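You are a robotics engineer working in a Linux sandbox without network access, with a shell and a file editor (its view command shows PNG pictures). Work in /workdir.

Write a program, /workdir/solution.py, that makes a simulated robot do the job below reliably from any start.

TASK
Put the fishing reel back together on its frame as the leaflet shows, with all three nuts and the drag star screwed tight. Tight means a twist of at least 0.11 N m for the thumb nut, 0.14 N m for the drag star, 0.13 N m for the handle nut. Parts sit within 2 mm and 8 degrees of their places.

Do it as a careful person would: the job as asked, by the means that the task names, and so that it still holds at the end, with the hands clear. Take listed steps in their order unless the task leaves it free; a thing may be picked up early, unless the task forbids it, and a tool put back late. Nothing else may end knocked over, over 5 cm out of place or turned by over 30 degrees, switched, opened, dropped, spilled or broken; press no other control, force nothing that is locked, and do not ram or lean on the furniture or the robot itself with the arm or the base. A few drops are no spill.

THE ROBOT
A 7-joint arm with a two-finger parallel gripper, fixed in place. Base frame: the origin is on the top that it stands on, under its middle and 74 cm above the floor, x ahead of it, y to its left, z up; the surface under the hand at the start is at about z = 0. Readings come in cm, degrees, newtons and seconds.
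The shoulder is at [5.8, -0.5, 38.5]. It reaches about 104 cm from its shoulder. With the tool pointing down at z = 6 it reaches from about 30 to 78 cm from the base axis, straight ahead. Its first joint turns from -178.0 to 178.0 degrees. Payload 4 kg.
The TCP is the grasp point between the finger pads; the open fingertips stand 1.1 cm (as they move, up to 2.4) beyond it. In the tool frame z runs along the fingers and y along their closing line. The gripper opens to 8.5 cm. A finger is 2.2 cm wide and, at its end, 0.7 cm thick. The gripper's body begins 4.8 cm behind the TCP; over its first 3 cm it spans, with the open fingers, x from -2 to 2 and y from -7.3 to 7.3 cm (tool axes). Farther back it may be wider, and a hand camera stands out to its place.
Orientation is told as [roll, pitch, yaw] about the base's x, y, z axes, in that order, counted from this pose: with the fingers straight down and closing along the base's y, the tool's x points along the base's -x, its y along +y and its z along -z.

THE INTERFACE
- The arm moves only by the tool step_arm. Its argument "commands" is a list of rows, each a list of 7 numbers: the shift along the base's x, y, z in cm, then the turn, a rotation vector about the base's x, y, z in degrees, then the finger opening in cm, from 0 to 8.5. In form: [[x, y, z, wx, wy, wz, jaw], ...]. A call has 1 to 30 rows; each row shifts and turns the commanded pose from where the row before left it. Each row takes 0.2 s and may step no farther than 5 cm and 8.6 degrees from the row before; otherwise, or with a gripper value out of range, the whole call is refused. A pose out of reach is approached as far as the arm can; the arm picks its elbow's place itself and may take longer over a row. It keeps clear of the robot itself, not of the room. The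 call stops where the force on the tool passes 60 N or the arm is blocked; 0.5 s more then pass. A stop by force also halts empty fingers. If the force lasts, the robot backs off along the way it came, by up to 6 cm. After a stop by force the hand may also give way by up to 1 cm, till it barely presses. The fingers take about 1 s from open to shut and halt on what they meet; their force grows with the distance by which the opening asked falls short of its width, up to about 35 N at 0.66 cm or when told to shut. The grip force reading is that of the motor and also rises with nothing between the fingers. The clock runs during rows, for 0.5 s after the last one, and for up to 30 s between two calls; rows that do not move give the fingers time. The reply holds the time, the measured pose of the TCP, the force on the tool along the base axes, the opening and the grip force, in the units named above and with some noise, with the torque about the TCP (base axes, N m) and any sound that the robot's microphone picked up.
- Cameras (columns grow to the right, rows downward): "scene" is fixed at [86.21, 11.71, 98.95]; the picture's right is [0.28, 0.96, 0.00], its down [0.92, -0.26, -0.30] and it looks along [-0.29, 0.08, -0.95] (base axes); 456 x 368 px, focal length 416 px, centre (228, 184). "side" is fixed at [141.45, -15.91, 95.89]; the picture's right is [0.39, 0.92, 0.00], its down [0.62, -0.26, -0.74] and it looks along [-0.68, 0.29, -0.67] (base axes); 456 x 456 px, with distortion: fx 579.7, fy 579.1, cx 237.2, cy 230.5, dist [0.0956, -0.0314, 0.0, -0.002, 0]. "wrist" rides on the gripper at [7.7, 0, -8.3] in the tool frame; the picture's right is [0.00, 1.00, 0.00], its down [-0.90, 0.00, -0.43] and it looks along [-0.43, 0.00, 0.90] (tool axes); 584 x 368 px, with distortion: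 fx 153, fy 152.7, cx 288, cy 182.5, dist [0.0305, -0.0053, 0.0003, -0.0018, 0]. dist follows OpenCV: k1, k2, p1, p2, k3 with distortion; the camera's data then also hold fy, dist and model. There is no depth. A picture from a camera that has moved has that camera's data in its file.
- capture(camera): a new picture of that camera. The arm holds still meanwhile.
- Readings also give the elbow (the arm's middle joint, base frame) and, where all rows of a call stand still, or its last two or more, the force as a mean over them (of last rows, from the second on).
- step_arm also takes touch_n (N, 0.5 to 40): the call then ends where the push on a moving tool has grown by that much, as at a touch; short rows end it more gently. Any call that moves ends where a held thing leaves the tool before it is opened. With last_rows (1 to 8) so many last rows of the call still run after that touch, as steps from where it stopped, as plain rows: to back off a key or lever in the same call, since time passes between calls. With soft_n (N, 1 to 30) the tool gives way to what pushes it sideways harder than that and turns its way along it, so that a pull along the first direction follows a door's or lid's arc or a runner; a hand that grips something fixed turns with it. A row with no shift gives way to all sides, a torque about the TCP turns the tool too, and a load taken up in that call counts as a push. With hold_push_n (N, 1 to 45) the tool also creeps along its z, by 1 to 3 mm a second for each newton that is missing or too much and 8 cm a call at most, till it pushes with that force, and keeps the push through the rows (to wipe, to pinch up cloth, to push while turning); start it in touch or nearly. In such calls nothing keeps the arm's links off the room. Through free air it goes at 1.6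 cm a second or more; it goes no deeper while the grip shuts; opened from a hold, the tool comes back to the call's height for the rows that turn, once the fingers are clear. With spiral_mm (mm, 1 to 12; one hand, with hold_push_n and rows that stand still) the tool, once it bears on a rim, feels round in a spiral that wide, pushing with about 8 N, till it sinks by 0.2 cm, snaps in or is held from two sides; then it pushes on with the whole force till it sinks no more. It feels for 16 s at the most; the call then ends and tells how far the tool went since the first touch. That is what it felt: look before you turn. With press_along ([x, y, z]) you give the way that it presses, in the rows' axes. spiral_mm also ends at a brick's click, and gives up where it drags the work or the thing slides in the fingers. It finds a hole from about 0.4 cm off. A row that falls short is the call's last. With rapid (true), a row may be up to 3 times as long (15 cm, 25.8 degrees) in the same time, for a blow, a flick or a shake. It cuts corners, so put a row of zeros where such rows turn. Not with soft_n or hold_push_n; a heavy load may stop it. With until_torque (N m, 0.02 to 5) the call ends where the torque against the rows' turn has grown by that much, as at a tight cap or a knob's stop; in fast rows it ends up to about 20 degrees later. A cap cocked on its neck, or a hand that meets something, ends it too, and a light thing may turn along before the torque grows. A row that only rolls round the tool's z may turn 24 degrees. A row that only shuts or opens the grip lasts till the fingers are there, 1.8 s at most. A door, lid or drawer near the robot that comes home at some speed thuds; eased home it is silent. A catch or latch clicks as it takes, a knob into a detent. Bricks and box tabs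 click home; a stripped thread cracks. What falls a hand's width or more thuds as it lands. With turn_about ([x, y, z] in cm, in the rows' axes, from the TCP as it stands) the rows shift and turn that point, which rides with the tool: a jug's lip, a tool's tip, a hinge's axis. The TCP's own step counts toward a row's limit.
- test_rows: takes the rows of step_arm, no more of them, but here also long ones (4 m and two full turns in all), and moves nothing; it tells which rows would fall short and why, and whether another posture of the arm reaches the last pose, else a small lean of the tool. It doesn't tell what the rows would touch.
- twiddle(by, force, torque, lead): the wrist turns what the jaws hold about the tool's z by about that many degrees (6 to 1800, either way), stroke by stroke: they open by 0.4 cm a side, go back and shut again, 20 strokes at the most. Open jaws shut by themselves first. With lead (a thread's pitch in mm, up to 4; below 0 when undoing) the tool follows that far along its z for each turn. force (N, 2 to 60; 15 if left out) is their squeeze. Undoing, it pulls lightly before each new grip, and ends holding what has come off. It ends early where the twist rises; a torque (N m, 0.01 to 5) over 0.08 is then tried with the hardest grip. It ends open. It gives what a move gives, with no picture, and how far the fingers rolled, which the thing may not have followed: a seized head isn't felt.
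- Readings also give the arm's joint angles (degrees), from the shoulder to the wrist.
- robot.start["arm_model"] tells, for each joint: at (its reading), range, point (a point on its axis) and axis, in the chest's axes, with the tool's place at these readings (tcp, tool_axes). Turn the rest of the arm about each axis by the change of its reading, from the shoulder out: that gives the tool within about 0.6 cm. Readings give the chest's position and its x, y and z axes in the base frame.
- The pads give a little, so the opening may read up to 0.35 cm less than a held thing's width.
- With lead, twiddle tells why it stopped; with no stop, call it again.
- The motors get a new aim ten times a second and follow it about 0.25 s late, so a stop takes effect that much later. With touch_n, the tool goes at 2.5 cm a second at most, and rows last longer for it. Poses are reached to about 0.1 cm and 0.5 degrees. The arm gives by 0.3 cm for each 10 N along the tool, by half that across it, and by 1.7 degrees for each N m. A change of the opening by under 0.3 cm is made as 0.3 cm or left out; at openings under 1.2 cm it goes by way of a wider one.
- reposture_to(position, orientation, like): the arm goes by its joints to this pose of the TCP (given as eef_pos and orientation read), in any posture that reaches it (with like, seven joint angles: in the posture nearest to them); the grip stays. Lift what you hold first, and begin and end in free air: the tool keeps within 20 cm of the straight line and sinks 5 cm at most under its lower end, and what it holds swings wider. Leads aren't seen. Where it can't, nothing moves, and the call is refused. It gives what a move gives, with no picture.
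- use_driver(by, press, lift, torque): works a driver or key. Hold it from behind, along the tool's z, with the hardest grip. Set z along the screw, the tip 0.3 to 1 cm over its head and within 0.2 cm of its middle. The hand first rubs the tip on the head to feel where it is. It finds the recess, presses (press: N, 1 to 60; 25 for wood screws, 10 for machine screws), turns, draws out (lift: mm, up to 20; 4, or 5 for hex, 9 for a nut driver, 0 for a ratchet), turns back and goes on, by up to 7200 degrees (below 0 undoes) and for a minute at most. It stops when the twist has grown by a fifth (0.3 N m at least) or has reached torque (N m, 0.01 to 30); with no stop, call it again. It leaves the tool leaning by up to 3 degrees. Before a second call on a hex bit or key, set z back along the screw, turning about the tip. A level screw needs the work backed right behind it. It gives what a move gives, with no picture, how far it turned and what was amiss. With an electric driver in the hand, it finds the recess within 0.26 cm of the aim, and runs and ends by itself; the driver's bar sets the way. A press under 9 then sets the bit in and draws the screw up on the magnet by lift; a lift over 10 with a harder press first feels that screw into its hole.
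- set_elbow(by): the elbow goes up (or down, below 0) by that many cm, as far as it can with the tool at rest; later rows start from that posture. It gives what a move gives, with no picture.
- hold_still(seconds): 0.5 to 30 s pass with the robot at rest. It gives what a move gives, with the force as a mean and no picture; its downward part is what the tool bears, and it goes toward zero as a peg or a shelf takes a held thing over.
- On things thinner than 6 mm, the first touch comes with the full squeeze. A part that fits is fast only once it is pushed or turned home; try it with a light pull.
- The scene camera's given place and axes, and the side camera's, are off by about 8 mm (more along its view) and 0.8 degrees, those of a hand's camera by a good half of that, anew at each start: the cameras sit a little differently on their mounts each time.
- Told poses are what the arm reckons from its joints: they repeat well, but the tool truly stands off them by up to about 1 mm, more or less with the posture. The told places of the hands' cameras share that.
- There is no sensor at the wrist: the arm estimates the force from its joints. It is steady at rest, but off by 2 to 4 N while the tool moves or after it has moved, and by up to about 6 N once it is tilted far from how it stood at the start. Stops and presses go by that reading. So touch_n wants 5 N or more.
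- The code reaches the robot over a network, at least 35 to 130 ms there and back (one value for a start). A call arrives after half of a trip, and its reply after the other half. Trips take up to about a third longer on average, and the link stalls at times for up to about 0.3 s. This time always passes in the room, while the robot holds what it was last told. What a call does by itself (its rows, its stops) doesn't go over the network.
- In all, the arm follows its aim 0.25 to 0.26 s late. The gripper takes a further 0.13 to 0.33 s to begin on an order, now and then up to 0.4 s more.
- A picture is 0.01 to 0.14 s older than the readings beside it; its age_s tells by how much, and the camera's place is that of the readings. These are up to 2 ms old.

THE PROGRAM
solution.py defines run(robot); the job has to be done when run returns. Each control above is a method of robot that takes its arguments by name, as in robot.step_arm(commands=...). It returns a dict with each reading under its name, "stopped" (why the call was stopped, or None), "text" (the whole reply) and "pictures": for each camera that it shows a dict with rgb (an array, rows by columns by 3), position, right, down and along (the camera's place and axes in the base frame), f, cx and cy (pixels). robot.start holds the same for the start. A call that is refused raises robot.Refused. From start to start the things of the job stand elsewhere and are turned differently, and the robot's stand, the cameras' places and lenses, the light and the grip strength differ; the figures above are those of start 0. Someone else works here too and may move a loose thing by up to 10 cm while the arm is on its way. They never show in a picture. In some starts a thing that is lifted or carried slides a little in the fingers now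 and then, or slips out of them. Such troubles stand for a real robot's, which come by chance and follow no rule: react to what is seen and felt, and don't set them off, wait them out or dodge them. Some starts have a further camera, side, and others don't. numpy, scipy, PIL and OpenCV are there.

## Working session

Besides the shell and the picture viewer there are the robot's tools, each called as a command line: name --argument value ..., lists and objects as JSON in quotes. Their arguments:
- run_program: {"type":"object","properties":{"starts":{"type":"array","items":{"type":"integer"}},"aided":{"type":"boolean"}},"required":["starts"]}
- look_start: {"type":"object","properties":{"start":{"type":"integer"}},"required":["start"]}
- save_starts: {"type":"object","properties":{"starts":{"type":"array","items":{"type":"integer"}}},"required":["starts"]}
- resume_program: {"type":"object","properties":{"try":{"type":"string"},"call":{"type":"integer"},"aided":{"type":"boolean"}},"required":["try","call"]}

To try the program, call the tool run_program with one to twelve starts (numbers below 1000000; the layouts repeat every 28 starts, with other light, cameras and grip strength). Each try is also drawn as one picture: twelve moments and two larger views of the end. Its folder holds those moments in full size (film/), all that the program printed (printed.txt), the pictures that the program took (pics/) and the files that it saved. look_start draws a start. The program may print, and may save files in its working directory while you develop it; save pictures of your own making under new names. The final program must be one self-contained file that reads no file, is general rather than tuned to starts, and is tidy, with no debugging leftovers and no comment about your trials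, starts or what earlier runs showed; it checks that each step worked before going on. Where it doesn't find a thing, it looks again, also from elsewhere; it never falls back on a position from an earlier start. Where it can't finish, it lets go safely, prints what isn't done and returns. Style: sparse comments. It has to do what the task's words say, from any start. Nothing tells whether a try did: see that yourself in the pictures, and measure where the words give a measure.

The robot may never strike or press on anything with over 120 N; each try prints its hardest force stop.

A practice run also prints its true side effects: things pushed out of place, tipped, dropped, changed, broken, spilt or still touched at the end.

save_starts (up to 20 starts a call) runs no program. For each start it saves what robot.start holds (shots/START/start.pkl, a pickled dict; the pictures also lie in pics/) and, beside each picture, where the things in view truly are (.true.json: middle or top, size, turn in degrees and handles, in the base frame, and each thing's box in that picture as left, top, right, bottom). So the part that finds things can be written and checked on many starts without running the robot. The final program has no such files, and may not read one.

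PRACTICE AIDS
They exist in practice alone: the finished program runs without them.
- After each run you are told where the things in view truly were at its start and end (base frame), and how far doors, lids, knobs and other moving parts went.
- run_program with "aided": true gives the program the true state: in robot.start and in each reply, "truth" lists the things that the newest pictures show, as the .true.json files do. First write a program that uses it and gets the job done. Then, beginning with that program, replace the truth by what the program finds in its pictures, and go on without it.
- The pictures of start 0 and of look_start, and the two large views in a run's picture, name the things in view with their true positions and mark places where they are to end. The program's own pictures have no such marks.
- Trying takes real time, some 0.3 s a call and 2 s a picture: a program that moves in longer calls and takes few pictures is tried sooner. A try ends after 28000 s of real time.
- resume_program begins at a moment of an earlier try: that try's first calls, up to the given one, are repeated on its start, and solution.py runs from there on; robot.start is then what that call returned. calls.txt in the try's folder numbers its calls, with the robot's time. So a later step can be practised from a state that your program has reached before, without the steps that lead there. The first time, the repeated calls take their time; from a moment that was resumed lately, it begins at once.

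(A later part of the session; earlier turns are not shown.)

```bash
cd /workdir; cat src/a_base.py src/b_parts.py src/c_arm.py
```

```text
"""Reassembles the fishing reel. Lengths are in cm and angles in degrees; poses are 4x4 matrices."""
import itertools
import re
from contextlib import suppress
from dataclasses import dataclass, replace

import cv2
import numpy as np
from scipy.optimize import least_squares
from scipy.spatial.transform import Rotation

UP = np.array([0., 0., 1.])
TOOL_DOWN = np.diag([-1., 1., -1.])


class Trouble(Exception):
    """A step did not work out, and may be tried again."""


class Slip(Trouble):
    """What the hand held has left it."""


class Impasse(Exception):
    """The job cannot be finished."""


# ---------------------------------------------------------------- geometry

def spin(vector):
    return cv2.Rodrigues(np.radians(np.asarray(vector, float)))[0]


def spin_of(axes):
    return Rotation.from_matrix(axes).as_rotvec(degrees=True)


def rz(angle):
    return spin([0, 0, angle])


def ry(angle):
    return spin([0, angle, 0])


def wrap(angle, period=360):
    return (angle + period / 2) % period - period / 2


def heading(vector):
    return np.degrees(np.arctan2(vector[1], vector[0]))


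def pose(place=(0, 0, 0), axes=np.eye(3)):
    result = np.eye(4)
    result[:3, :3], result[:3, 3] = axes, place
    return result


def flat(x, y, yaw=0., z=0.):
    return pose((x, y, z), rz(yaw))


def shifted(where, by):
    return pose(by) @ where


def raised(where, by):
    return shifted(where, by * UP)


def apply(where, points):
    return np.asarray(points, float) @ where[:3, :3].T + where[:3, 3]


def inverse(where):
    return pose(-where[:3, 3] @ where[:3, :3], where[:3, :3].T)


def apart(a, b):
    return np.linalg.norm(a[:2, 3] - b[:2, 3])


def distance(a, b):
    return np.linalg.norm(a[:3, 3] - b[:3, 3])


def upright(where):
    return where[2, 2] > .998


def slant(tool):
    """How far the fingers are from pointing straight down."""
    return np.degrees(np.arccos(np.clip(-tool[2, 2], -1, 1)))


def pointing(side, tilt=0.):
    """Tool axes with the camera toward the heading side and the fingers swung that way by tilt."""
    return rz(side + 180) @ ry(tilt) @ TOOL_DOWN


def bounds(points):
    return np.array([points.min(0), points.max(0)])


def circle(radius, x=0., y=0., corners=24):
    angles = np.linspace(0, 2 * np.pi, corners, endpoint=False)
    return np.c_[x + radius * np.cos(angles), y + radius * np.sin(angles)]


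def rectangle(length, width, x=0., y=0.):
    return np.array([[1, 1], [-1, 1], [-1, -1], [1, -1]]) * [length / 2, width / 2] + [x, y]


def hull(*outlines):
    return cv2.convexHull(np.vstack(outlines).astype('f4'))[:, 0].astype(float)


def level(outline, z):
    return np.c_[outline, np.full(len(outline), z)]

# ---------------------------------------------------------------- the things

# Colours are given as multiples of the table's colour.
TABLE = (1., 1., 1.)
PALE = (1.6, 1.3, 1.19)
STEEL = (1.33, 1.07, .94)
CHROME = (.95, .79, .69)
DARK = (.53, .43, .39)
BLACK = (.38, .32, .3)
HOLE = (.33, .29, .26)
BRASS = (1.5, .97, .42)
WOOD = (1.45, .92, .53)
RED = (1.1, .39, .35)
ORANGE = (1.9, .82, .42)
LINE = (1.25, 1.1, .33)
PAPER = (1.75, 1.4, 1.17)
METALS = STEEL, CHROME, BRASS


@dataclass
class Solid:
    """A convex prism; a hole is a solid of which only the ends show."""
    outline: np.ndarray
    bottom: float
    top: float
    colour: tuple
    hole: bool = False

    @property
    def ends(self):
        return np.vstack([level(self.outline, self.bottom), level(self.outline, self.top)])


def rod(radius, bottom, top, colour, x=0., y=0.):
    return Solid(circle(radius, x, y), bottom, top, colour)


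def bore(radius, bottom, top, x=0., y=0.):
    return Solid(circle(radius, x, y, 16), bottom, top, HOLE, True)


@dataclass
class Grip:
    """Where the fingertips go in the part's axes, the headings that the hand may have there, how far it may tilt,
    and whether it comes from the part's underside."""
    place: tuple
    width: float
    sides: tuple = range(0, 360, 15)
    steepest: float = 90.
    under: bool = False


@dataclass(eq=False)
class Kind:
    """A shape with the height of the face that shows from above. The first grip is the one to fit it with;
    symmetry is the turn after which it looks the same, and leans are the other ways in which it may rest."""
    name: str
    solids: list
    face: float
    grips: tuple = ()
    symmetry: int = 0
    leans: tuple = ()

    def __post_init__(self):
        self.cloud = np.vstack([surface_points(s) for s in self.solids if not s.hole])
        self.radius = np.hypot(self.cloud[:, 0], self.cloud[:, 1]).max()
        self.colours = list(dict.fromkeys(s.colour for s in self.solids))
        self.palette = np.array([TABLE] + [np.multiply(c, light) for c in self.colours for light in (1, .75)])
        self.ends = np.vstack([s.ends for s in self.solids])

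    def middle(self, standing):
        return np.r_[bounds(self.ends).mean(0)[:2], self.face if standing else self.cloud[:, 2].mean()]

    def resting(self, lean):
        """The pose in which it rests on the ground with its middle over the origin."""
        axes = spin((lean, 0, 0))
        return pose(-np.r_[(axes @ self.middle(lean < 45))[:2], (self.ends @ axes[2]).min()], axes)


def surface_points(solid):
    closed = np.vstack([solid.outline, solid.outline[:1]])
    run = np.r_[0, np.cumsum(np.linalg.norm(np.diff(closed, axis=0), axis=1))]
    spacing = .5 if run[-1] < 60 else 1.2
    stations = np.linspace(0, run[-1], max(8, int(run[-1] / spacing)), endpoint=False)
    rim = np.c_[np.interp(stations, run, closed[:, 0]), np.interp(stations, run, closed[:, 1])]
    heights = np.linspace(solid.bottom, solid.top, 2 + int((solid.top - solid.bottom) / (3 * spacing)))
    inner = (rim[::2] + rim.mean(0)) / 2
    return np.vstack([level(rim, z) for z in heights] + [level(inner, solid.top)])


STUDS = [(-3.55, .62), (3.55, .62)]
SHAFT = (0., -2.8)
SCREWS = [(x, y, 2.05) for x in (-6.8, 6.8) for y in (-4.5, 4.5)]
EGG = hull(circle(4.4, corners=48), circle(2.4, *SHAFT, corners=32))
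LOBES = [hull(circle(.85, *at * .4, corners=12), circle(.36, *at * 1.92, corners=12)) for at in circle(1, corners=6)]

FRAME = Kind('frame', [
    Solid(rectangle(16, 11.4), 0, 2, WOOD), *[rod(.42, 2, 2.05, STEEL, x, y) for x, y, _ in SCREWS],
    rod(4.5, 2, 2.6, CHROME), rod(4.05, 2.6, 2.61, RED), rod(1.15, 2.6, 3.2, BRASS), bore(.45, 2.6, 3.2),
    *[Solid(rectangle(1.7, 2, x), 2, 3.4, BLACK) for x in (-5.3, 5.3)],
    *[rod(.42, 3.4, 3.5, STEEL, x) for x in (-5.43, 5.43)],
    Solid(rectangle(2.5, .5, 0, 3.75), 4.4, 6.6, STEEL), Solid(rectangle(6.5, .4, 0, 4.65), 4.8, 6.2, STEEL),
    *[rod(.3, 2.6, 8.4, CHROME, x, y) for x, y in [(-1.25, 3.5), (1.25, 3.5), (-2.1, -3.05), (2.1, -3.05)]],
    *[rod(.4, 2.6, 8.4, CHROME, *at) for at in STUDS], *[rod(.22, 8.4, 13, STEEL, *at) for at in STUDS]],
    2.2, symmetry=180)
SPOOL = Kind('line spool', [
    rod(.4, 0, .9, CHROME), rod(2.87, .9, 1.1, STEEL), rod(2.6, 1.1, 5.5, LINE), rod(2.87, 5.5, 5.7, STEEL),
    rod(.4, 5.7, 8.1, CHROME)], 5.7, [Grip((0, 0, 6.15), .78)], leans=(19, 90))
PLATE = Kind('bridge plate', [
    Solid(EGG, 0, .5, PALE), bore(.42, 0, .5), *[bore(.28, 0, .5, *at) for at in STUDS],
    rod(.4, .5, 4.7, CHROME, *SHAFT), rod(.3, 4.7, 7.3, CHROME, *SHAFT)], .5, [Grip((*SHAFT, 1.2), .8)], 360)
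PINION = Kind('pinion', [rod(.8, 0, 1.4, BRASS), bore(.42, 0, 1.4)], 1.4, [Grip((0, 0, .1), 1.52)], leans=(90,))
GEAR = Kind('main gear', [rod(1.8, 0, 1, BRASS), bore(.42, 0, 1)], 1., [Grip((0, 0, .1), 3.45)])
WASHER = Kind('drag washer', [rod(1.4, 0, .3, DARK), bore(.42, 0, .3)], .3, [Grip((0, 0, -.25), 2.8)])
SLEEVE = Kind('drag sleeve', [rod(1.4, 0, .3, CHROME), rod(.65, .3, 2.8, STEEL), bore(.42, 0, 2.8)],
              .3, [Grip((0, 0, .7), 1.29)], leans=(107,))
COVER = Kind('side cover', [
    Solid(EGG, 0, 2.3, RED), bore(.75, 0, 2.3, *SHAFT), *[bore(.28, 0, 2.3, *at) for at in STUDS],
    rod(.93, 2.3, 3.6, STEEL)], 2.3, [Grip((0, 0, 2.55), 1.8)], 360)
THUMB_NUT = Kind('thumb nut', [rod(.45, 0, .4, STEEL), rod(.9, .4, 1.5, STEEL), bore(.24, 0, 1.5)], 1.5,
                 [Grip((0, 0, .1), 1.74), Grip((0, 0, 1.45), 1.74, under=True)], leans=(48, 90, 180))
STAR = Kind('drag star', [rod(1.3, 0, .8, DARK), *[Solid(lobe, 0, .8, DARK) for lobe in LOBES], bore(.38, 0, .8)], .8,
            [Grip((0, 0, .05), 4.18, range(0, 360, 60), 0), Grip((0, 0, .05), 4.5, range(30, 360, 60))], 60)
HANDLE = Kind('paddle handle', [
    Solid(hull(circle(.88, -4.75), circle(.88, 4.75)), 0, .45, STEEL), bore(.33, 0, .45),
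    *[rod(.9, .45, 3, BLACK, x) for x in (-4.75, 4.75)]], .8,
    [Grip((0, 0, 0), 1.78, (0, 180)), Grip((-4.75, 0, .7), 1.8), Grip((4.75, 0, .7), 1.8)], 180, (90,))
HANDLE_NUT = Kind('handle nut', [rod(1.03, 0, 1.48, ORANGE), rod(.55, 1.48, 1.8, ORANGE), bore(.3, 0, 1)], 1.48,
                  [Grip((0, 0, .1), 2.07), Grip((0, 0, 1.45), 2.07, under=True)], leans=(90, 140, 180))
BLOCK = Kind('spool block', [Solid(rectangle(7, 7), 0, 1.4, WOOD), bore(.5, 0, 1.4)], 1.4, symmetry=90)
PEG = Kind('washer peg', [Solid(rectangle(4, 4), 0, .8, WOOD), rod(.8, .8, 1.5, WOOD), rod(.35, 1.5, 2.1, WOOD)],
           .8, symmetry=90)
PEGGED = Kind('washer on its peg', PEG.solids + [rod(1.4, 1.5, 1.8, DARK)], .8, symmetry=90)
BLOCKED = Kind('spool in its block', BLOCK.solids[:1] + [replace(s, bottom=s.bottom + .5, top=s.top + .5)
                                                         for s in SPOOL.solids[1:]], 6.2, symmetry=90)
STACKS = {PEGGED: {PEG: 0, WASHER: 1.5}, BLOCKED: {BLOCK: 0, SPOOL: .5}}
SCREW = Kind('screw head', [rod(.42, -.05, 0, STEEL)], 0.)
BUSHING = Kind('bushing', [rod(1.15, -.6, 0, BRASS), bore(.45, -.6, 0)], 0.)
MARKS = [(SCREW, at) for at in SCREWS] + [(SCREW, (x, 0, 3.5)) for x in (-5.43, 5.43)] + [(BUSHING, (0, 0, 3.2))]


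def sheet_points(across, up):
    """Points of the leaflet's sloping sheet, in its own axes."""
    across, up = np.broadcast_arrays(across, up)
    return np.stack([across, up * .47 - 9.65, up * .883], -1).reshape(-1, 3)


LEAFLET = Kind('leaflet', [Solid(rectangle(42, 19.3 - .73 * z, 0, .165 * z), z, z + 1.5, PAPER)
                           for z in np.arange(0, 26, 1.5)], 26.5)


@dataclass
class Seat:
    """A part's place in the frame's axes, the heights of its foot where it first meets a rod and where it
    comes to rest unturned, and for a nut the twist that is tight in N m and the pitch in mm."""
    kind: Kind
    place: tuple
    entry: float
    rest: float = None
    tight: float = 0.
    lead: float = 0.

    def __post_init__(self):
        self.rest = self.rest or self.place[2]


SEATS = [
    Seat(SPOOL, (0, 0, 2.5), 13), Seat(PLATE, (0, 0, 8.4), 13), Seat(PINION, (0, 0, 8.9), 13),
    Seat(GEAR, (*SHAFT, 8.9), 15.7), Seat(WASHER, (*SHAFT, 9.9), 15.7), Seat(SLEEVE, (*SHAFT, 10.2), 15.7),
    Seat(COVER, (0, 0, 8.9), 15.7), *[Seat(THUMB_NUT, (*stud, 11.3), 13, 11.8, .11, .8) for stud in STUDS],
    Seat(STAR, (*SHAFT, 13), 15.7, 13.4, .14, 1.25), Seat(HANDLE, (*SHAFT, 13.9), 15.7),
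    Seat(HANDLE_NUT, (*SHAFT, 14.4), 15.7, 15, .13, 1)]
# ---------------------------------------------------------------- the arm

CAMERA = np.array([7.7, 0., -8.3])
TOUCH = 8.
HIGHEST_SWING = 78      # beyond this turn of the first joint the upper arm nears the stand's pole
STAND = Kind('stand', [Solid(rectangle(21, 34.5, 1.5, 4.75), 7, 10, DARK), rod(11, 0, 7, DARK),
                       rod(4.8, 10, 30, DARK, 6), rod(3.2, 10, 70, DARK, -5.5, 17.5)], 10.)
STAND.cloud = np.vstack([STAND.cloud, *itertools.product(np.arange(-3, 12, 1.5), np.arange(-12, 22, 1.5), (7, 10))])


def fingertip(opening):
    """How far the fingertips stand beyond the TCP."""
    return np.sqrt(5.75 ** 2 - (opening / 2 - .55) ** 2) - 3.3


def hand_boxes(opening):
    """The hand as boxes in tool axes, each a low and a high corner; the two pads come first."""
    tip, half = fingertip(opening), opening / 2
    pad = np.array([(-1.1, half, tip - 3.75), (1.1, half + .75, tip)])
    link = np.array([(-1.8, half + .1, tip - 7.2), (1.8, half + 3.2, tip - 3.7)])
    return np.array([
        pad, np.sort(pad * [1, -1, 1], 0), link, np.sort(link * [1, -1, 1], 0),
        [(-2, -7.3, -9), (2, 7.3, -4.8)], [(-4.4, -4.4, -31), (4.4, 4.4, -7.8)],
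        [(-6.2, -2.2, -12), (10, 2.2, -7.4)], [(0, -4.8, -17), (8.5, 4.8, -12)]])


def corners(box):
    return np.array(list(itertools.product(*np.transpose(box))))


def segment_gap(points, a, b):
    share = np.clip((points - a) @ (b - a) / np.dot(b - a, b - a), 0, 1)
    return np.linalg.norm(points - a - share[:, None] * (b - a), axis=1).min()


@dataclass
class Load:
    """What the hand holds: its pose in the tool's axes as reckoned and as first seen, its box and its width."""
    held: np.ndarray
    seen: np.ndarray
    box: np.ndarray
    width: float


def box_gap(boxes, where, points):
    local = (points - where[:3, 3]) @ where[:3, :3]
    local = local[(abs(local[:, :2]) < 16).all(1) & (local[:, 2] < 16), None]
    outside = np.maximum(boxes[:, 0] - local, local - boxes[:, 1])
    return (np.linalg.norm(np.maximum(outside, 0), axis=2) + np.minimum(outside.max(2), 0)).min(initial=9.)


def lowest(boxes, where):
    return where[2, 3] + np.minimum(boxes[:, 0] * where[2, :3], boxes[:, 1] * where[2, :3]).sum(1).min()


class Arm:
    def __init__(self, robot):
        self.robot = robot
        model = robot.start['arm_model']
        points = np.array(model['point']) + robot.start['chest position']
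        tcp = np.array(model['tcp']) + robot.start['chest position']
        self.shoulder = np.r_[points[0, :2], points[1, 2]]
        self.links = np.linalg.norm(np.diff([points[1], points[3], points[5], tcp], axis=0), axis=1)
        self.limits = np.array(model['range'], float) + [4, -4]
        self.obstacles = STAND.cloud
        self.floor = 0.
        self.load = None
        self.note(robot.start)
        self.aim, self.jaw = self.tool, min(self.width, 8.5)

    def note(self, reply):
        self.reply = reply
        axes = Rotation.from_euler('xyz', reply['orientation'], degrees=True).as_matrix() @ TOOL_DOWN
        self.tool = pose(reply['eef_pos'], axes)
        self.joints = np.array(reply['joint angles'], float)
        self.width = reply['gripper_width']
        if self.load and (abs(self.width - self.load.width) > .6 or 'left the tool' in (reply['stopped'] or '')):
            self.load, self.aim = None, self.tool
            raise Slip('it slipped out of the fingers')
        return reply

    def bearing(self, place):
        return heading(place[:2] - self.shoulder[:2])

    def reach(self, place):
        return np.linalg.norm(place[:2] - self.shoulder[:2])

    def skeleton(self, joints):
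        """The elbow, the wrist and the tool's pose at these joint angles."""
        upper = rz(joints[0]) @ ry(joints[1])
        fore = upper @ rz(-joints[2]) @ ry(joints[3])
        axes = fore @ rz(-joints[4]) @ ry(joints[5]) @ rz(180 - joints[6])
        elbow = self.shoulder + self.links[0] * upper[:, 2]
        wrist = elbow + self.links[1] * fore[:, 2]
        return elbow, wrist, pose(wrist + self.links[2] * axes[:, 2], axes)

    def solve(self, goal, strict=True):
        """Joint angles for a tool pose, the elbow as high as the pole allows; None if out of reach."""
        upper_arm, forearm, hand = self.links
        span = goal[:3, 3] - hand * goal[:3, 2] - self.shoulder
        length = np.linalg.norm(span)
        if not 26 < length < upper_arm + forearm - .7:
            return None
        along = span / length
        above = UP - along[2] * along
        above /= np.linalg.norm(above)
        lean = np.arccos((upper_arm ** 2 + length ** 2 - forearm ** 2) / (2 * upper_arm * length))
        for swivel in range(0, 75, 4):
            arm = np.cos(lean) * along + np.sin(lean) * spin(along * swivel) @ above
            first = heading(span) + wrap(heading(arm) - heading(span), 180)
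            if first <= HIGHEST_SWING:
                break
        second = np.degrees(np.arctan2(arm @ rz(first)[:, 0], arm[2]))
        upper = rz(first) @ ry(second)
        fore = (span - upper_arm * arm) @ upper / forearm
        third, fourth = -heading(fore), np.degrees(np.arccos(np.clip(fore[2], -1, 1)))
        rest = (upper @ rz(-third) @ ry(fourth)).T @ goal[:3, :3]
        fifth = -wrap(heading(rest[:, 2]), 180)
        rest = rz(fifth) @ rest
        sixth = np.degrees(np.arctan2(rest[0, 2], rest[2, 2]))
        seventh = wrap(180 - heading((ry(-sixth) @ rest)[:, 0]))
        joints = np.array([first, second, third, fourth, fifth, sixth, seventh])
        fits = (joints > self.limits[:, 0]).all() and (joints < self.limits[:, 1]).all()
        fits = fits and first <= HIGHEST_SWING and (abs(sixth) > 10 or abs(fifth) < 20)
        return joints if fits or not strict else None

    def clearance(self, tool, opening=None, load=None, obstacles=None, elbow=None):
        """The least gap between the table or the obstacles and the hand, what it holds and the forearm."""
        boxes = hand_boxes(self.jaw if opening is None else opening)
        points = self.obstacles if obstacles is None else obstacles
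        gaps = [box_gap(boxes, tool, points), lowest(boxes[2:], tool)]
        if self.floor:
            gaps.append(lowest(boxes, tool) - self.floor)
        if load:
            gaps += [box_gap(load.box[None], tool @ load.held, points), lowest(load.box[None], tool @ load.held)]
        if elbow is not None:
            wrist = tool[:3, 3] - self.links[2] * tool[:3, 2]
            gaps += [segment_gap(points, wrist, elbow) - 6, wrist[2] - 6]
        return min(gaps)

    def free(self, tool, margin, strict=True, **hand):
        joints = self.solve(tool, strict)
        return joints is not None and self.clearance(tool, elbow=self.skeleton(joints)[0], **hand) >= margin

    def rows(self, start, goal, pace):
        shift, turn = goal[:3, 3] - start[:3, 3], spin_of(goal[:3, :3] @ start[:3, :3].T)
        count = max(1, int(np.ceil(max(np.linalg.norm(shift) / pace, np.linalg.norm(turn) / 8))))
        return [[*map(float, np.r_[shift, turn] / count), float(self.jaw)] for _ in range(count)]

    def send(self, rows, goal, **options):
        """Runs the rows and tells whether they came to their end."""
        for first in range(0, len(rows), 30):
            if self.note(self.robot.step_arm(commands=rows[first:first + 30], **options))['stopped']:
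                self.aim = self.tool
                return False
        self.aim = goal
        return True

    def move(self, goal, pace=4.):
        if not self.send(self.rows(self.aim, goal, pace), goal) and distance(self.tool, goal) > 1:
            raise Trouble('the arm was stopped on its way')

    def touch(self, goal, pace):
        """Moves toward the goal till the hand, or what it holds, meets something."""
        self.send(self.rows(self.aim, goal, pace), goal, touch_n=TOUCH)

    def settle(self, goal, pace=2.):
        """Moves to the goal and takes out what the readings still differ by."""
        self.move(goal, pace)
        for _ in range(3):
            turn = np.linalg.norm(spin_of(goal[:3, :3] @ self.tool[:3, :3].T))
            if apart(goal, self.tool) < .03 and abs(goal[2, 3] - self.tool[2, 3]) < .06 and turn < .35:
                break
            self.aim = self.tool
            self.move(goal)

    def grip(self, opening):
        self.jaw = float(np.clip(opening, 0, 8.5))
        self.note(self.robot.step_arm(commands=[[0, 0, 0, 0, 0, 0, self.jaw]]))
        return self.width

    def feel_round(self, width):
        """Presses down and feels round for a hole."""
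        self.note(self.robot.step_arm(commands=[[0, 0, 0, 0, 0, 0, self.jaw]] * 3, hold_push_n=10, spiral_mm=width,
                                      press_along=[0, 0, -1]))
        self.aim = self.tool

    def twiddle(self, by, torque, lead):
        """Turns a nut; tells how far the fingers rolled and the twist at which they stopped."""
        reply = self.note(self.robot.twiddle(by=by, torque=torque, lead=lead))
        self.aim, self.jaw, stop = self.tool, self.width, reply['stopped'] or ''
        slipping = re.search(r'about ([\d.]+) N m', stop)
        return float(re.search(r'fingers rolled: (-?[\d.]+)', reply['text'])[1]), float(slipping[1]) if slipping else torque * ('torque asked' in stop)

    def sweep(self, start, end):
        count = int(abs(end - start).max() / 3) + 2
        return [self.skeleton(start + share * (end - start)) for share in np.linspace(0, 1, count)]

    def exits(self, tool, joints, hand):
        """Poses above or behind this one that it reaches unhindered in a straight line, with their joint angles."""
        found, margin = [(0, tool, joints)], min(self.clearance(tool, **hand) - .3, .5)
        ways = [UP] if slant(tool) < 8 else [UP, -tool[:3, 2], rz(heading(-tool[:3, 2])) @ (.97, 0, .24)]
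        for way in ways:
            for length in range(1, 33):
                spot = shifted(tool, way * length)
                if not self.free(spot, margin, strict=False, **hand):
                    break
                if length % 3 == 0:
                    found.append((length, spot, joints + wrap(self.solve(spot, False) - joints)))
        return [f for f in found if self.clearance(f[1], **hand) >= 1.5]

    def route(self, goal, hand):
        """How far and where to go straight out, and the postures to swing through from there."""
        ways = itertools.product(self.exits(self.aim, self.joints, hand), self.exits(goal, self.solve(goal), hand))
        ways = sorted(ways, key=lambda pair: pair[0][0] + pair[1][0])
        for detour in (False, True):
            for (length, out, start), (_, into, end) in ways:
                legs = [(into, end)]
                if detour:
                    bearing = (self.bearing(out[:3, 3]) + self.bearing(into[:3, 3])) / 2
                    via = pose(self.shoulder + rz(bearing) @ (45, 0, 0), pointing(bearing))
                    legs.insert(0, (via, self.solve(via)))
                postures = [start] + [joints for _, joints in legs]
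                if all(self.clearance(tool, elbow=elbow, **hand) >= 1.5
                       for a, b in zip(postures, postures[1:]) for elbow, _, tool in self.sweep(a, b)):
                    return length, out, legs
        raise Trouble('no clear way for the arm')

    def swing(self, goal, joints):
        """Goes by the joints to a posture."""
        angles = Rotation.from_matrix(goal[:3, :3] @ TOOL_DOWN).as_euler('xyz', degrees=True)
        try:
            self.note(self.robot.reposture_to(position=goal[:3, 3].tolist(), orientation=angles.tolist(),
                                              like=joints.tolist()))
            self.aim = self.tool if self.reply['stopped'] else goal
        except self.robot.Refused:
            path = [self.aim] + [tool for _, _, tool in self.sweep(self.joints, joints)[2:-1:2]]
            self.send([row for a, b in zip(path, path[1:] + [goal]) for row in self.rows(a, b, 4.5)], goal)
            if abs(self.joints[2] - joints[2]) > 20:
                self.note(self.robot.set_elbow(by=20))
        if distance(self.tool, goal) > 1:
            raise Trouble('the arm fell short of its goal')

    def travel(self, goal):
        """Goes through free air to a pose, round what is known to be in the way."""
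        for _ in range(4):
            length, out, legs = self.route(goal, dict(opening=min(self.width, 8.5), load=self.load))
            if not length:
                break
            self.move(out)
        for spot, joints in legs:
            self.swing(spot, joints)
        if not np.allclose(goal, self.aim):
            self.move(goal)
```

```bash
cd /workdir; cat src/h_job.py
```

```text
# ---------------------------------------------------------------- the job

TILTS = 0, -8, 8, -16, 16, -24, 24, -30, 30, -38, 38, -45, 45, -52, 52, -60, 60, -75, 75, -90, 90
STEEPEST = 30       # a part taken with the hand tilted more than this is set down and taken anew
HOVER = 1.2
PLAY = .45


@dataclass
class Grasp:
    """The tool's pose in the part's axes, and whether the part may go to its seat so."""
    hold: np.ndarray
    width: float
    opening: float
    direct: bool


def back(tool, by):
    return tool @ pose((0, 0, -by))


def crowding(room):
    return 6 * max(0, 1 - room) ** 2


def holds(thing, grip):
    """Poses of the tool in the thing's axes for this grip, each with its cost."""
    flip, tip = spin((180 * grip.under, 0, 0)), fingertip(grip.width)
    tilts, shifts = [tilt for tilt in TILTS if abs(tilt) <= grip.steepest], (0, -.35, .35, -.7, .7)
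    for side, tilt in itertools.product(grip.sides, tilts):
        axes = flip @ pointing(side, tilt)
        world = thing.pose[:3, :3] @ axes
        if slant(world) > 61 or abs(world[2, 1]) > .35:
            continue
        for shift in shifts[:5 if 1 < grip.width < 4 else 3]:
            corner = grip.place + flip @ rz(side)[:, 0] * (shift - np.sign(tilt) * max(0, 1.1 - abs(tilt) / 30))
            hold = pose(corner + axes @ (1.1 * np.sign(tilt), 0, -tip), axes)
            tips = corners([(-1.1, -grip.width / 2, tip), (1.1, grip.width / 2, tip)])
            sunk = max(0, -.05 - apply(thing.pose @ hold, tips)[:, 2].min())
            if sunk < .75:
                cost = max(abs(tilt), slant(world)) / 10 + bool(tilt) + 3 * abs(shift) + 3 * sunk
                yield shifted(hold, thing.pose[2, :3] * sunk), cost


def stances(kind, hold):
    """The poses over the origin in which the hand can set down what it holds so, the upright one first."""
    squared = flat(0, 0, -wrap(heading(hold[:3, 1]), 180))
    options = [kind.resting(0)] + [kind.resting(lean) @ squared @ flat(0, 0, half)
                                   for lean in kind.leans if 80 < lean < 110 for half in (0, 180)]
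    boxes = hand_boxes(2.)
    return [rest for rest in options if slant(rest @ hold) < 61 and abs((rest @ hold)[2, 1]) < .1
            and lowest(boxes[2:], rest @ hold) > .3 and lowest(boxes[:2], rest @ hold) > -.45]


class Job(Bench):
    def grasps(self, thing):
        """The ways to take hold of a thing, the best first."""
        kind, options, bearing = thing.kind, [], self.arm.bearing(thing.middle)
        for grip in kind.grips:
            for hold, cost in holds(thing, grip):
                direct = grip is kind.grips[0] and slant(hold) < STEEPEST + 1
                turn = wrap(heading((thing.pose @ hold)[:3, 0]) - bearing)
                cost += abs(turn) / 180 + 5 * (not direct) + 4 * (grip is not kind.grips[0]) + 4 * (slant(hold) > 61)
                options += [(cost + extra, Grasp(hold, grip.width, grip.width + 2 * gap, direct))
                            for gap, extra in ((.55, 0), (.3, 1))]
        others, good = self.obstacles(thing), []
        nearby = others[np.linalg.norm(others - thing.middle, axis=1) < 40]
        for cost, grasp in sorted(options, key=lambda option: option[0]):
            if len(good) > 11 and cost > sorted(good)[11][0] or good and cost > min(good)[0] + 3:
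                break
            path = [back(thing.pose @ grasp.hold, by) for by in (0, 1.5, 3, 4.5)]
            if all(self.arm.free(tool, .12, opening=grasp.opening, obstacles=nearby) for tool in path[::3]):
                room = min(self.arm.clearance(tool, grasp.opening, obstacles=nearby) for tool in path)
                rests = stances(kind, grasp.hold)
                if room > .12 and rests and self.arm.clearance(path[0], grasp.opening, obstacles=thing.cloud) > .05:
                    good.append((cost + crowding(room) + 4 * (not upright(rests[0])), len(good), grasp))
        return [grasp for *_, grasp in sorted(good)]

    def placing(self, thing, hold, goals, lift, margin):
        """The best of these poses of the thing for the hand that brings it down from that much higher."""
        others, opening, options = self.obstacles(thing), thing.kind.grips[0].width + .8, []
        for goal in goals:
            path = [raised(goal, by) @ hold for by in np.linspace(.3, lift, 4)]
            if all(self.arm.free(tool, margin, opening=opening, obstacles=others) for tool in path):
                room = min(self.arm.clearance(tool, opening, obstacles=others) for tool in path)
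                roll = self.arm.solve(path[0])[6]
                options.append((crowding(room) + abs(roll - self.arm.joints[6]) / 900 + (abs(roll) > 165), goal))
        return min(options, key=lambda option: option[0])[1] if options else None

    def seating(self, thing, seat, hold, margin):
        """The pose in which the thing comes to rest on its seat, turned so as to suit the hand."""
        yaws = range(0, 360, seat.kind.symmetry if seat.kind.symmetry > 90 else 15)
        goals = [self.frame @ flat(*seat.place[:2], yaw, seat.rest) for yaw in yaws]
        return self.placing(thing, hold, goals, seat.entry + HOVER - seat.rest, margin)

    def sighting(self, thing, held, moves=None):
        """The pose in the tool's axes at which a picture shows the thing in the hand."""
        view = self.picture()
        tag('hand', thing.kind.name, self.arm.tool @ held)
        where = fit([view], thing.kind, self.arm.tool @ held, moves, (1.5, 1.2, 1) + (BLUR,) * 4)
        return inverse(self.arm.tool) @ where

    def close_on(self, thing, grasp):
        """Comes in from behind the grasp and grips the thing."""
        tool = thing.pose @ grasp.hold
        self.arm.settle(back(tool, 4))
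        self.arm.touch(tool, 1.)
        if distance(self.arm.tool, tool) > .35 or abs(self.arm.grip(0) - grasp.width) > .45:
            self.arm.grip(grasp.opening)
            self.arm.move(back(self.arm.aim, 4), 1.)
            raise Trouble(f'the grip missed the {thing.kind.name}')
        held = inverse(self.arm.tool) @ thing.pose
        seen = self.sighting(thing, held)
        log('gripped', thing.kind.name, self.arm.width, displacement(thing.kind, held, seen))
        pushed = displacement(thing.kind, held, seen) > .3
        self.arm.load = Load(seen if pushed else held, seen, bounds(thing.kind.cloud), self.arm.width)
        thing.pose = None

    def take(self, thing, seat):
        """Picks the thing up, and tells whether it can go to its seat as it is held."""
        above = self.locate(thing)
        grasps = self.grasps(thing)
        if not grasps:
            raise Trouble(f'there is no way to take hold of the {thing.kind.name}')
        grasp = next((g for g in grasps if g.direct and self.seating(thing, seat, g.hold, -.05) is not None), None)
        direct, grasp = grasp is not None, grasp or grasps[0]
        log('grasp', thing.kind.name, 'direct', direct, 'tilt', slant(grasp.hold), slant(thing.pose @ grasp.hold), 'opening', grasp.opening, 'of', len(grasps), 'r', self.arm.reach(thing.middle))
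        self.arm.grip(grasp.opening)
        self.travel(back(thing.pose @ grasp.hold, 4.5))
        expected, view = thing.pose, self.picture()
        tag('pre', thing.kind.name, thing.pose)
        if not self.confirm(thing, [view, above]) or apart(thing.pose, expected) > .3:
            raise Trouble(f'the {thing.kind.name} has moved')
        self.close_on(thing, grasp)
        self.arm.move(raised(self.arm.aim, 1.2), .6)
        return direct

    def release(self, thing, where, opening):
        self.arm.load, thing.pose = None, where
        self.arm.grip(opening)
        self.arm.move(raised(self.arm.aim, 1.), 1.)

    def above(self, goal):
        """How far the thing in the hand is above this pose."""
        return (self.arm.tool @ self.arm.load.held)[2, 3] - goal[2, 3]

    def lower(self, goal):
        self.arm.touch(raised(self.arm.aim, -self.above(goal) - .4), .4)

    def set_down(self, thing):
        """Stands the thing, or else lays it, on a free spot of the table that the hand reaches well."""
        hold, here, others = inverse(self.arm.load.held), self.arm.tool[:3, 3], self.obstacles()
        spots = [spot for spot in self.spots if -50 < self.arm.bearing(spot) < 70
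                 and np.linalg.norm((others - spot)[:, :2], axis=1).min() > thing.kind.radius + 4]
        spots.sort(key=lambda spot: np.linalg.norm(spot - here) + 3 * max(0, abs(self.arm.reach(spot) - 48) - 8))
        for rest, spot in itertools.product(stances(thing.kind, hold), spots[:40:2]):
            goal = self.placing(thing, hold, [flat(*spot[:2], yaw) @ rest for yaw in range(0, 360, 15)], 2.5, .05)
            if goal is not None:
                log('STAGE', thing.kind.name, spot, goal[2, 2])
                self.travel(raised(goal, 2.5) @ hold)
                self.lower(goal)
                thing.unsure = True
                return self.release(thing, goal, self.arm.width + 1.1)
        raise Impasse(f'there is no free spot on the table for the {thing.kind.name}')

    def slide(self, thing):
        """How far the thing has slid in the fingers since it was taken, and how much of that is upward."""
        load, tool = self.arm.load, self.arm.tool
        moves = [(*UP, 0, 0, 0), (*tool[:3, 1], 0, 0, 0)] + TURN * bool(thing.kind.symmetry)
        seen = self.sighting(thing, load.seen, moves)
        log('slide', thing.kind.name, displacement(thing.kind, seen, load.seen), tool[2, :3] @ (seen - load.seen)[:3, 3])
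        return displacement(thing.kind, seen, load.seen), tool[2, :3] @ (seen - load.seen)[:3, 3]

    def push_home(self, thing, goal):
        """Lowers the thing to its place, feeling for the hole where it catches, and lets go of it there."""
        start, play = self.arm.aim, PLAY + max(0, -thing.kind.grips[0].place[2])
        self.lower(goal)
        log('foot', thing.kind.name, self.above(goal))
        for width in (4, 4, 7):
            if self.above(goal) > play:
                self.arm.feel_round(width)
                self.lower(goal)
                log('SPIRAL', thing.kind.name, self.above(goal))
        if self.above(goal) > play or self.slide(thing)[1] > .7:
            self.arm.move(raised(self.arm.aim, start[2, 3] - self.arm.aim[2, 3]), 1.)
            raise Trouble(f'the {thing.kind.name} did not go on')
        self.release(thing, goal, self.arm.width + .85)

    def insert(self, thing, seat):
        """Brings the thing in the hand to where it rests on its seat."""
        load = self.arm.load
        goal = self.seating(thing, seat, inverse(load.held), -.3)
        if goal is None:
            raise Trouble(f'the hand cannot bring the {thing.kind.name} to its seat')
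        hover = raised(goal, seat.entry + HOVER - seat.rest) @ inverse(load.held)
        try:
            self.travel(hover)
            moved, risen = self.slide(thing)
            if moved > PLAY and not thing.retaken:
                thing.retaken = True
                raise Trouble(f'the {thing.kind.name} slid in the fingers')
            if risen < -.15:
                load.held = shifted(load.held, self.arm.tool[2, :3] * risen)
            self.arm.settle(hover)
            self.push_home(thing, goal)
        except Slip:
            if apart(self.arm.tool, hover) > 4 or not self.catch(thing, seat, goal, load):
                raise
        thing.fitted = True

    def catch(self, thing, seat, goal, load):
        """Tells whether a part that fell over its seat went onto it, and pushes it home if it hangs on the way."""
        here, grasp = self.arm.tool[:3, 3], Grasp(inverse(load.held), load.width, load.width + 1.1, True)
        self.arm.grip(grasp.opening)
        options = [[Thing(thing.kind, raised(goal, by))] for by in np.arange(0, seat.entry - seat.rest + .3, .5)]
        found = likeliest(self.inspect(goal[:3, 3]), self.reel(), [[]] + options)
        thing.pose, thing.last_seen = found[0].pose if found else None, here
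        if found and distance(thing.pose, goal) > .1:
            self.travel(back(thing.pose @ grasp.hold, 4.5))
            self.close_on(thing, grasp)
            self.push_home(thing, goal)
        return bool(found)

    def tighten(self, thing, seat):
        """Screws a nut down from where it rests till the twist rises."""
        grip, depth = thing.kind.grips[0], seat.rest - seat.place[2]
        needed, height = 3600 * depth / seat.lead, .55 * (thing.kind.face - .6) + fingertip(grip.width)
        tools = [thing.pose @ pose(UP * height, pointing(side)) for side in grip.sides]
        tools = [tool for tool in tools if (joints := self.arm.solve(tool)) is not None and abs(joints[6]) < 160]
        tool = min(tools, key=lambda tool: np.linalg.norm(spin_of(tool[:3, :3] @ self.arm.tool[:3, :3].T)))
        self.arm.grip(grip.width + 1)
        self.arm.move(raised(self.arm.aim, 3))
        self.travel(raised(tool, 4.5))
        self.arm.settle(raised(tool, 2.5))
        self.arm.touch(tool, 1.)
        for _ in range(8):
            self.arm.settle(pose(thing.pose[:3, 3] + UP * height, pointing(heading(self.arm.tool[:3, 0]))))
            turned, twist = self.arm.twiddle(720, 1.6 * seat.tight, seat.lead)
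            thing.turned += turned
            thing.pose[2, 3] = seat.rest - depth * min(1, thing.turned / needed)
            log('twiddled', seat.kind.name, self.arm.tool[2, 3] - height, thing.turned, twist)
            if twist > 1.1 * seat.tight and thing.turned > .7 * needed:
                return self.arm.move(raised(self.arm.aim, 4), 1.)
        raise Impasse(f'the {thing.kind.name} did not screw tight')

    def complete(self, thing, seat):
        """Fits one part, starting over when a step fails."""
        reason = f'the {thing.kind.name} could not be held so as to fit it'
        for _ in range(12):
            try:
                if self.arm.load:
                    self.set_down(thing)
                if not thing.fitted and self.take(thing, seat):
                    self.insert(thing, seat)
                if thing.fitted:
                    return self.tighten(thing, seat) if seat.tight else None
            except Slip:
                log('SLIP', thing.kind.name, self.arm.tool[:3, 3])
                self.lose(thing, self.arm.tool[:3, 3])
            except (Trouble, self.robot.Refused) as trouble:
                log('TROUBLE', trouble)
                thing.unsure, reason = True, trouble
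        raise Impasse(reason)

    def check_handle(self):
        handle = next(thing for thing in self.things if thing.kind is HANDLE)
        views = self.inspect(handle.pose[:3, 3])
        guesses = [handle.pose @ flat(0, 0, turn) for turn in range(-90, 90, 15)]
        masks = [view.clear for view in views]
        where = ranked(views, masks, HANDLE, [fit(views[:1], HANDLE, guess, TURN) for guess in guesses])[0]
        log('HANDLE', wrap(heading(where[:3, 0]) - heading(self.frame[:3, 0]), 180), rating(views, masks, HANDLE, where))

    def withdraw(self, thing):
        """Sets down what the hand may still hold and takes the hand clear."""
        for _ in range(3):
            with suppress(Trouble, Impasse, self.robot.Refused):
                if self.arm.load:
                    self.set_down(thing)
        self.arm.load = None
        with suppress(Trouble, self.robot.Refused):
            self.arm.grip(self.arm.width + 1)
            self.arm.move(raised(self.arm.aim, np.clip(30 - self.arm.aim[2, 3], 0, 10)), 2.)


def run(robot):
    job, thing, done = Job(robot), None, 0
    try:
        job.prepare()
        for thing, seat in zip(job.things, SEATS):
            job.complete(thing, seat)
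            done += 1
            log('DONE', seat.kind.name)
        job.check_handle()
        print('The reel is assembled, with its nuts and the drag star tight.')
    except (Trouble, Impasse, robot.Refused) as reason:
        print(f'Stopped: {reason}. Not done: {", ".join(seat.kind.name for seat in SEATS[done:]) or "the handle"}.')
    job.withdraw(thing)
```

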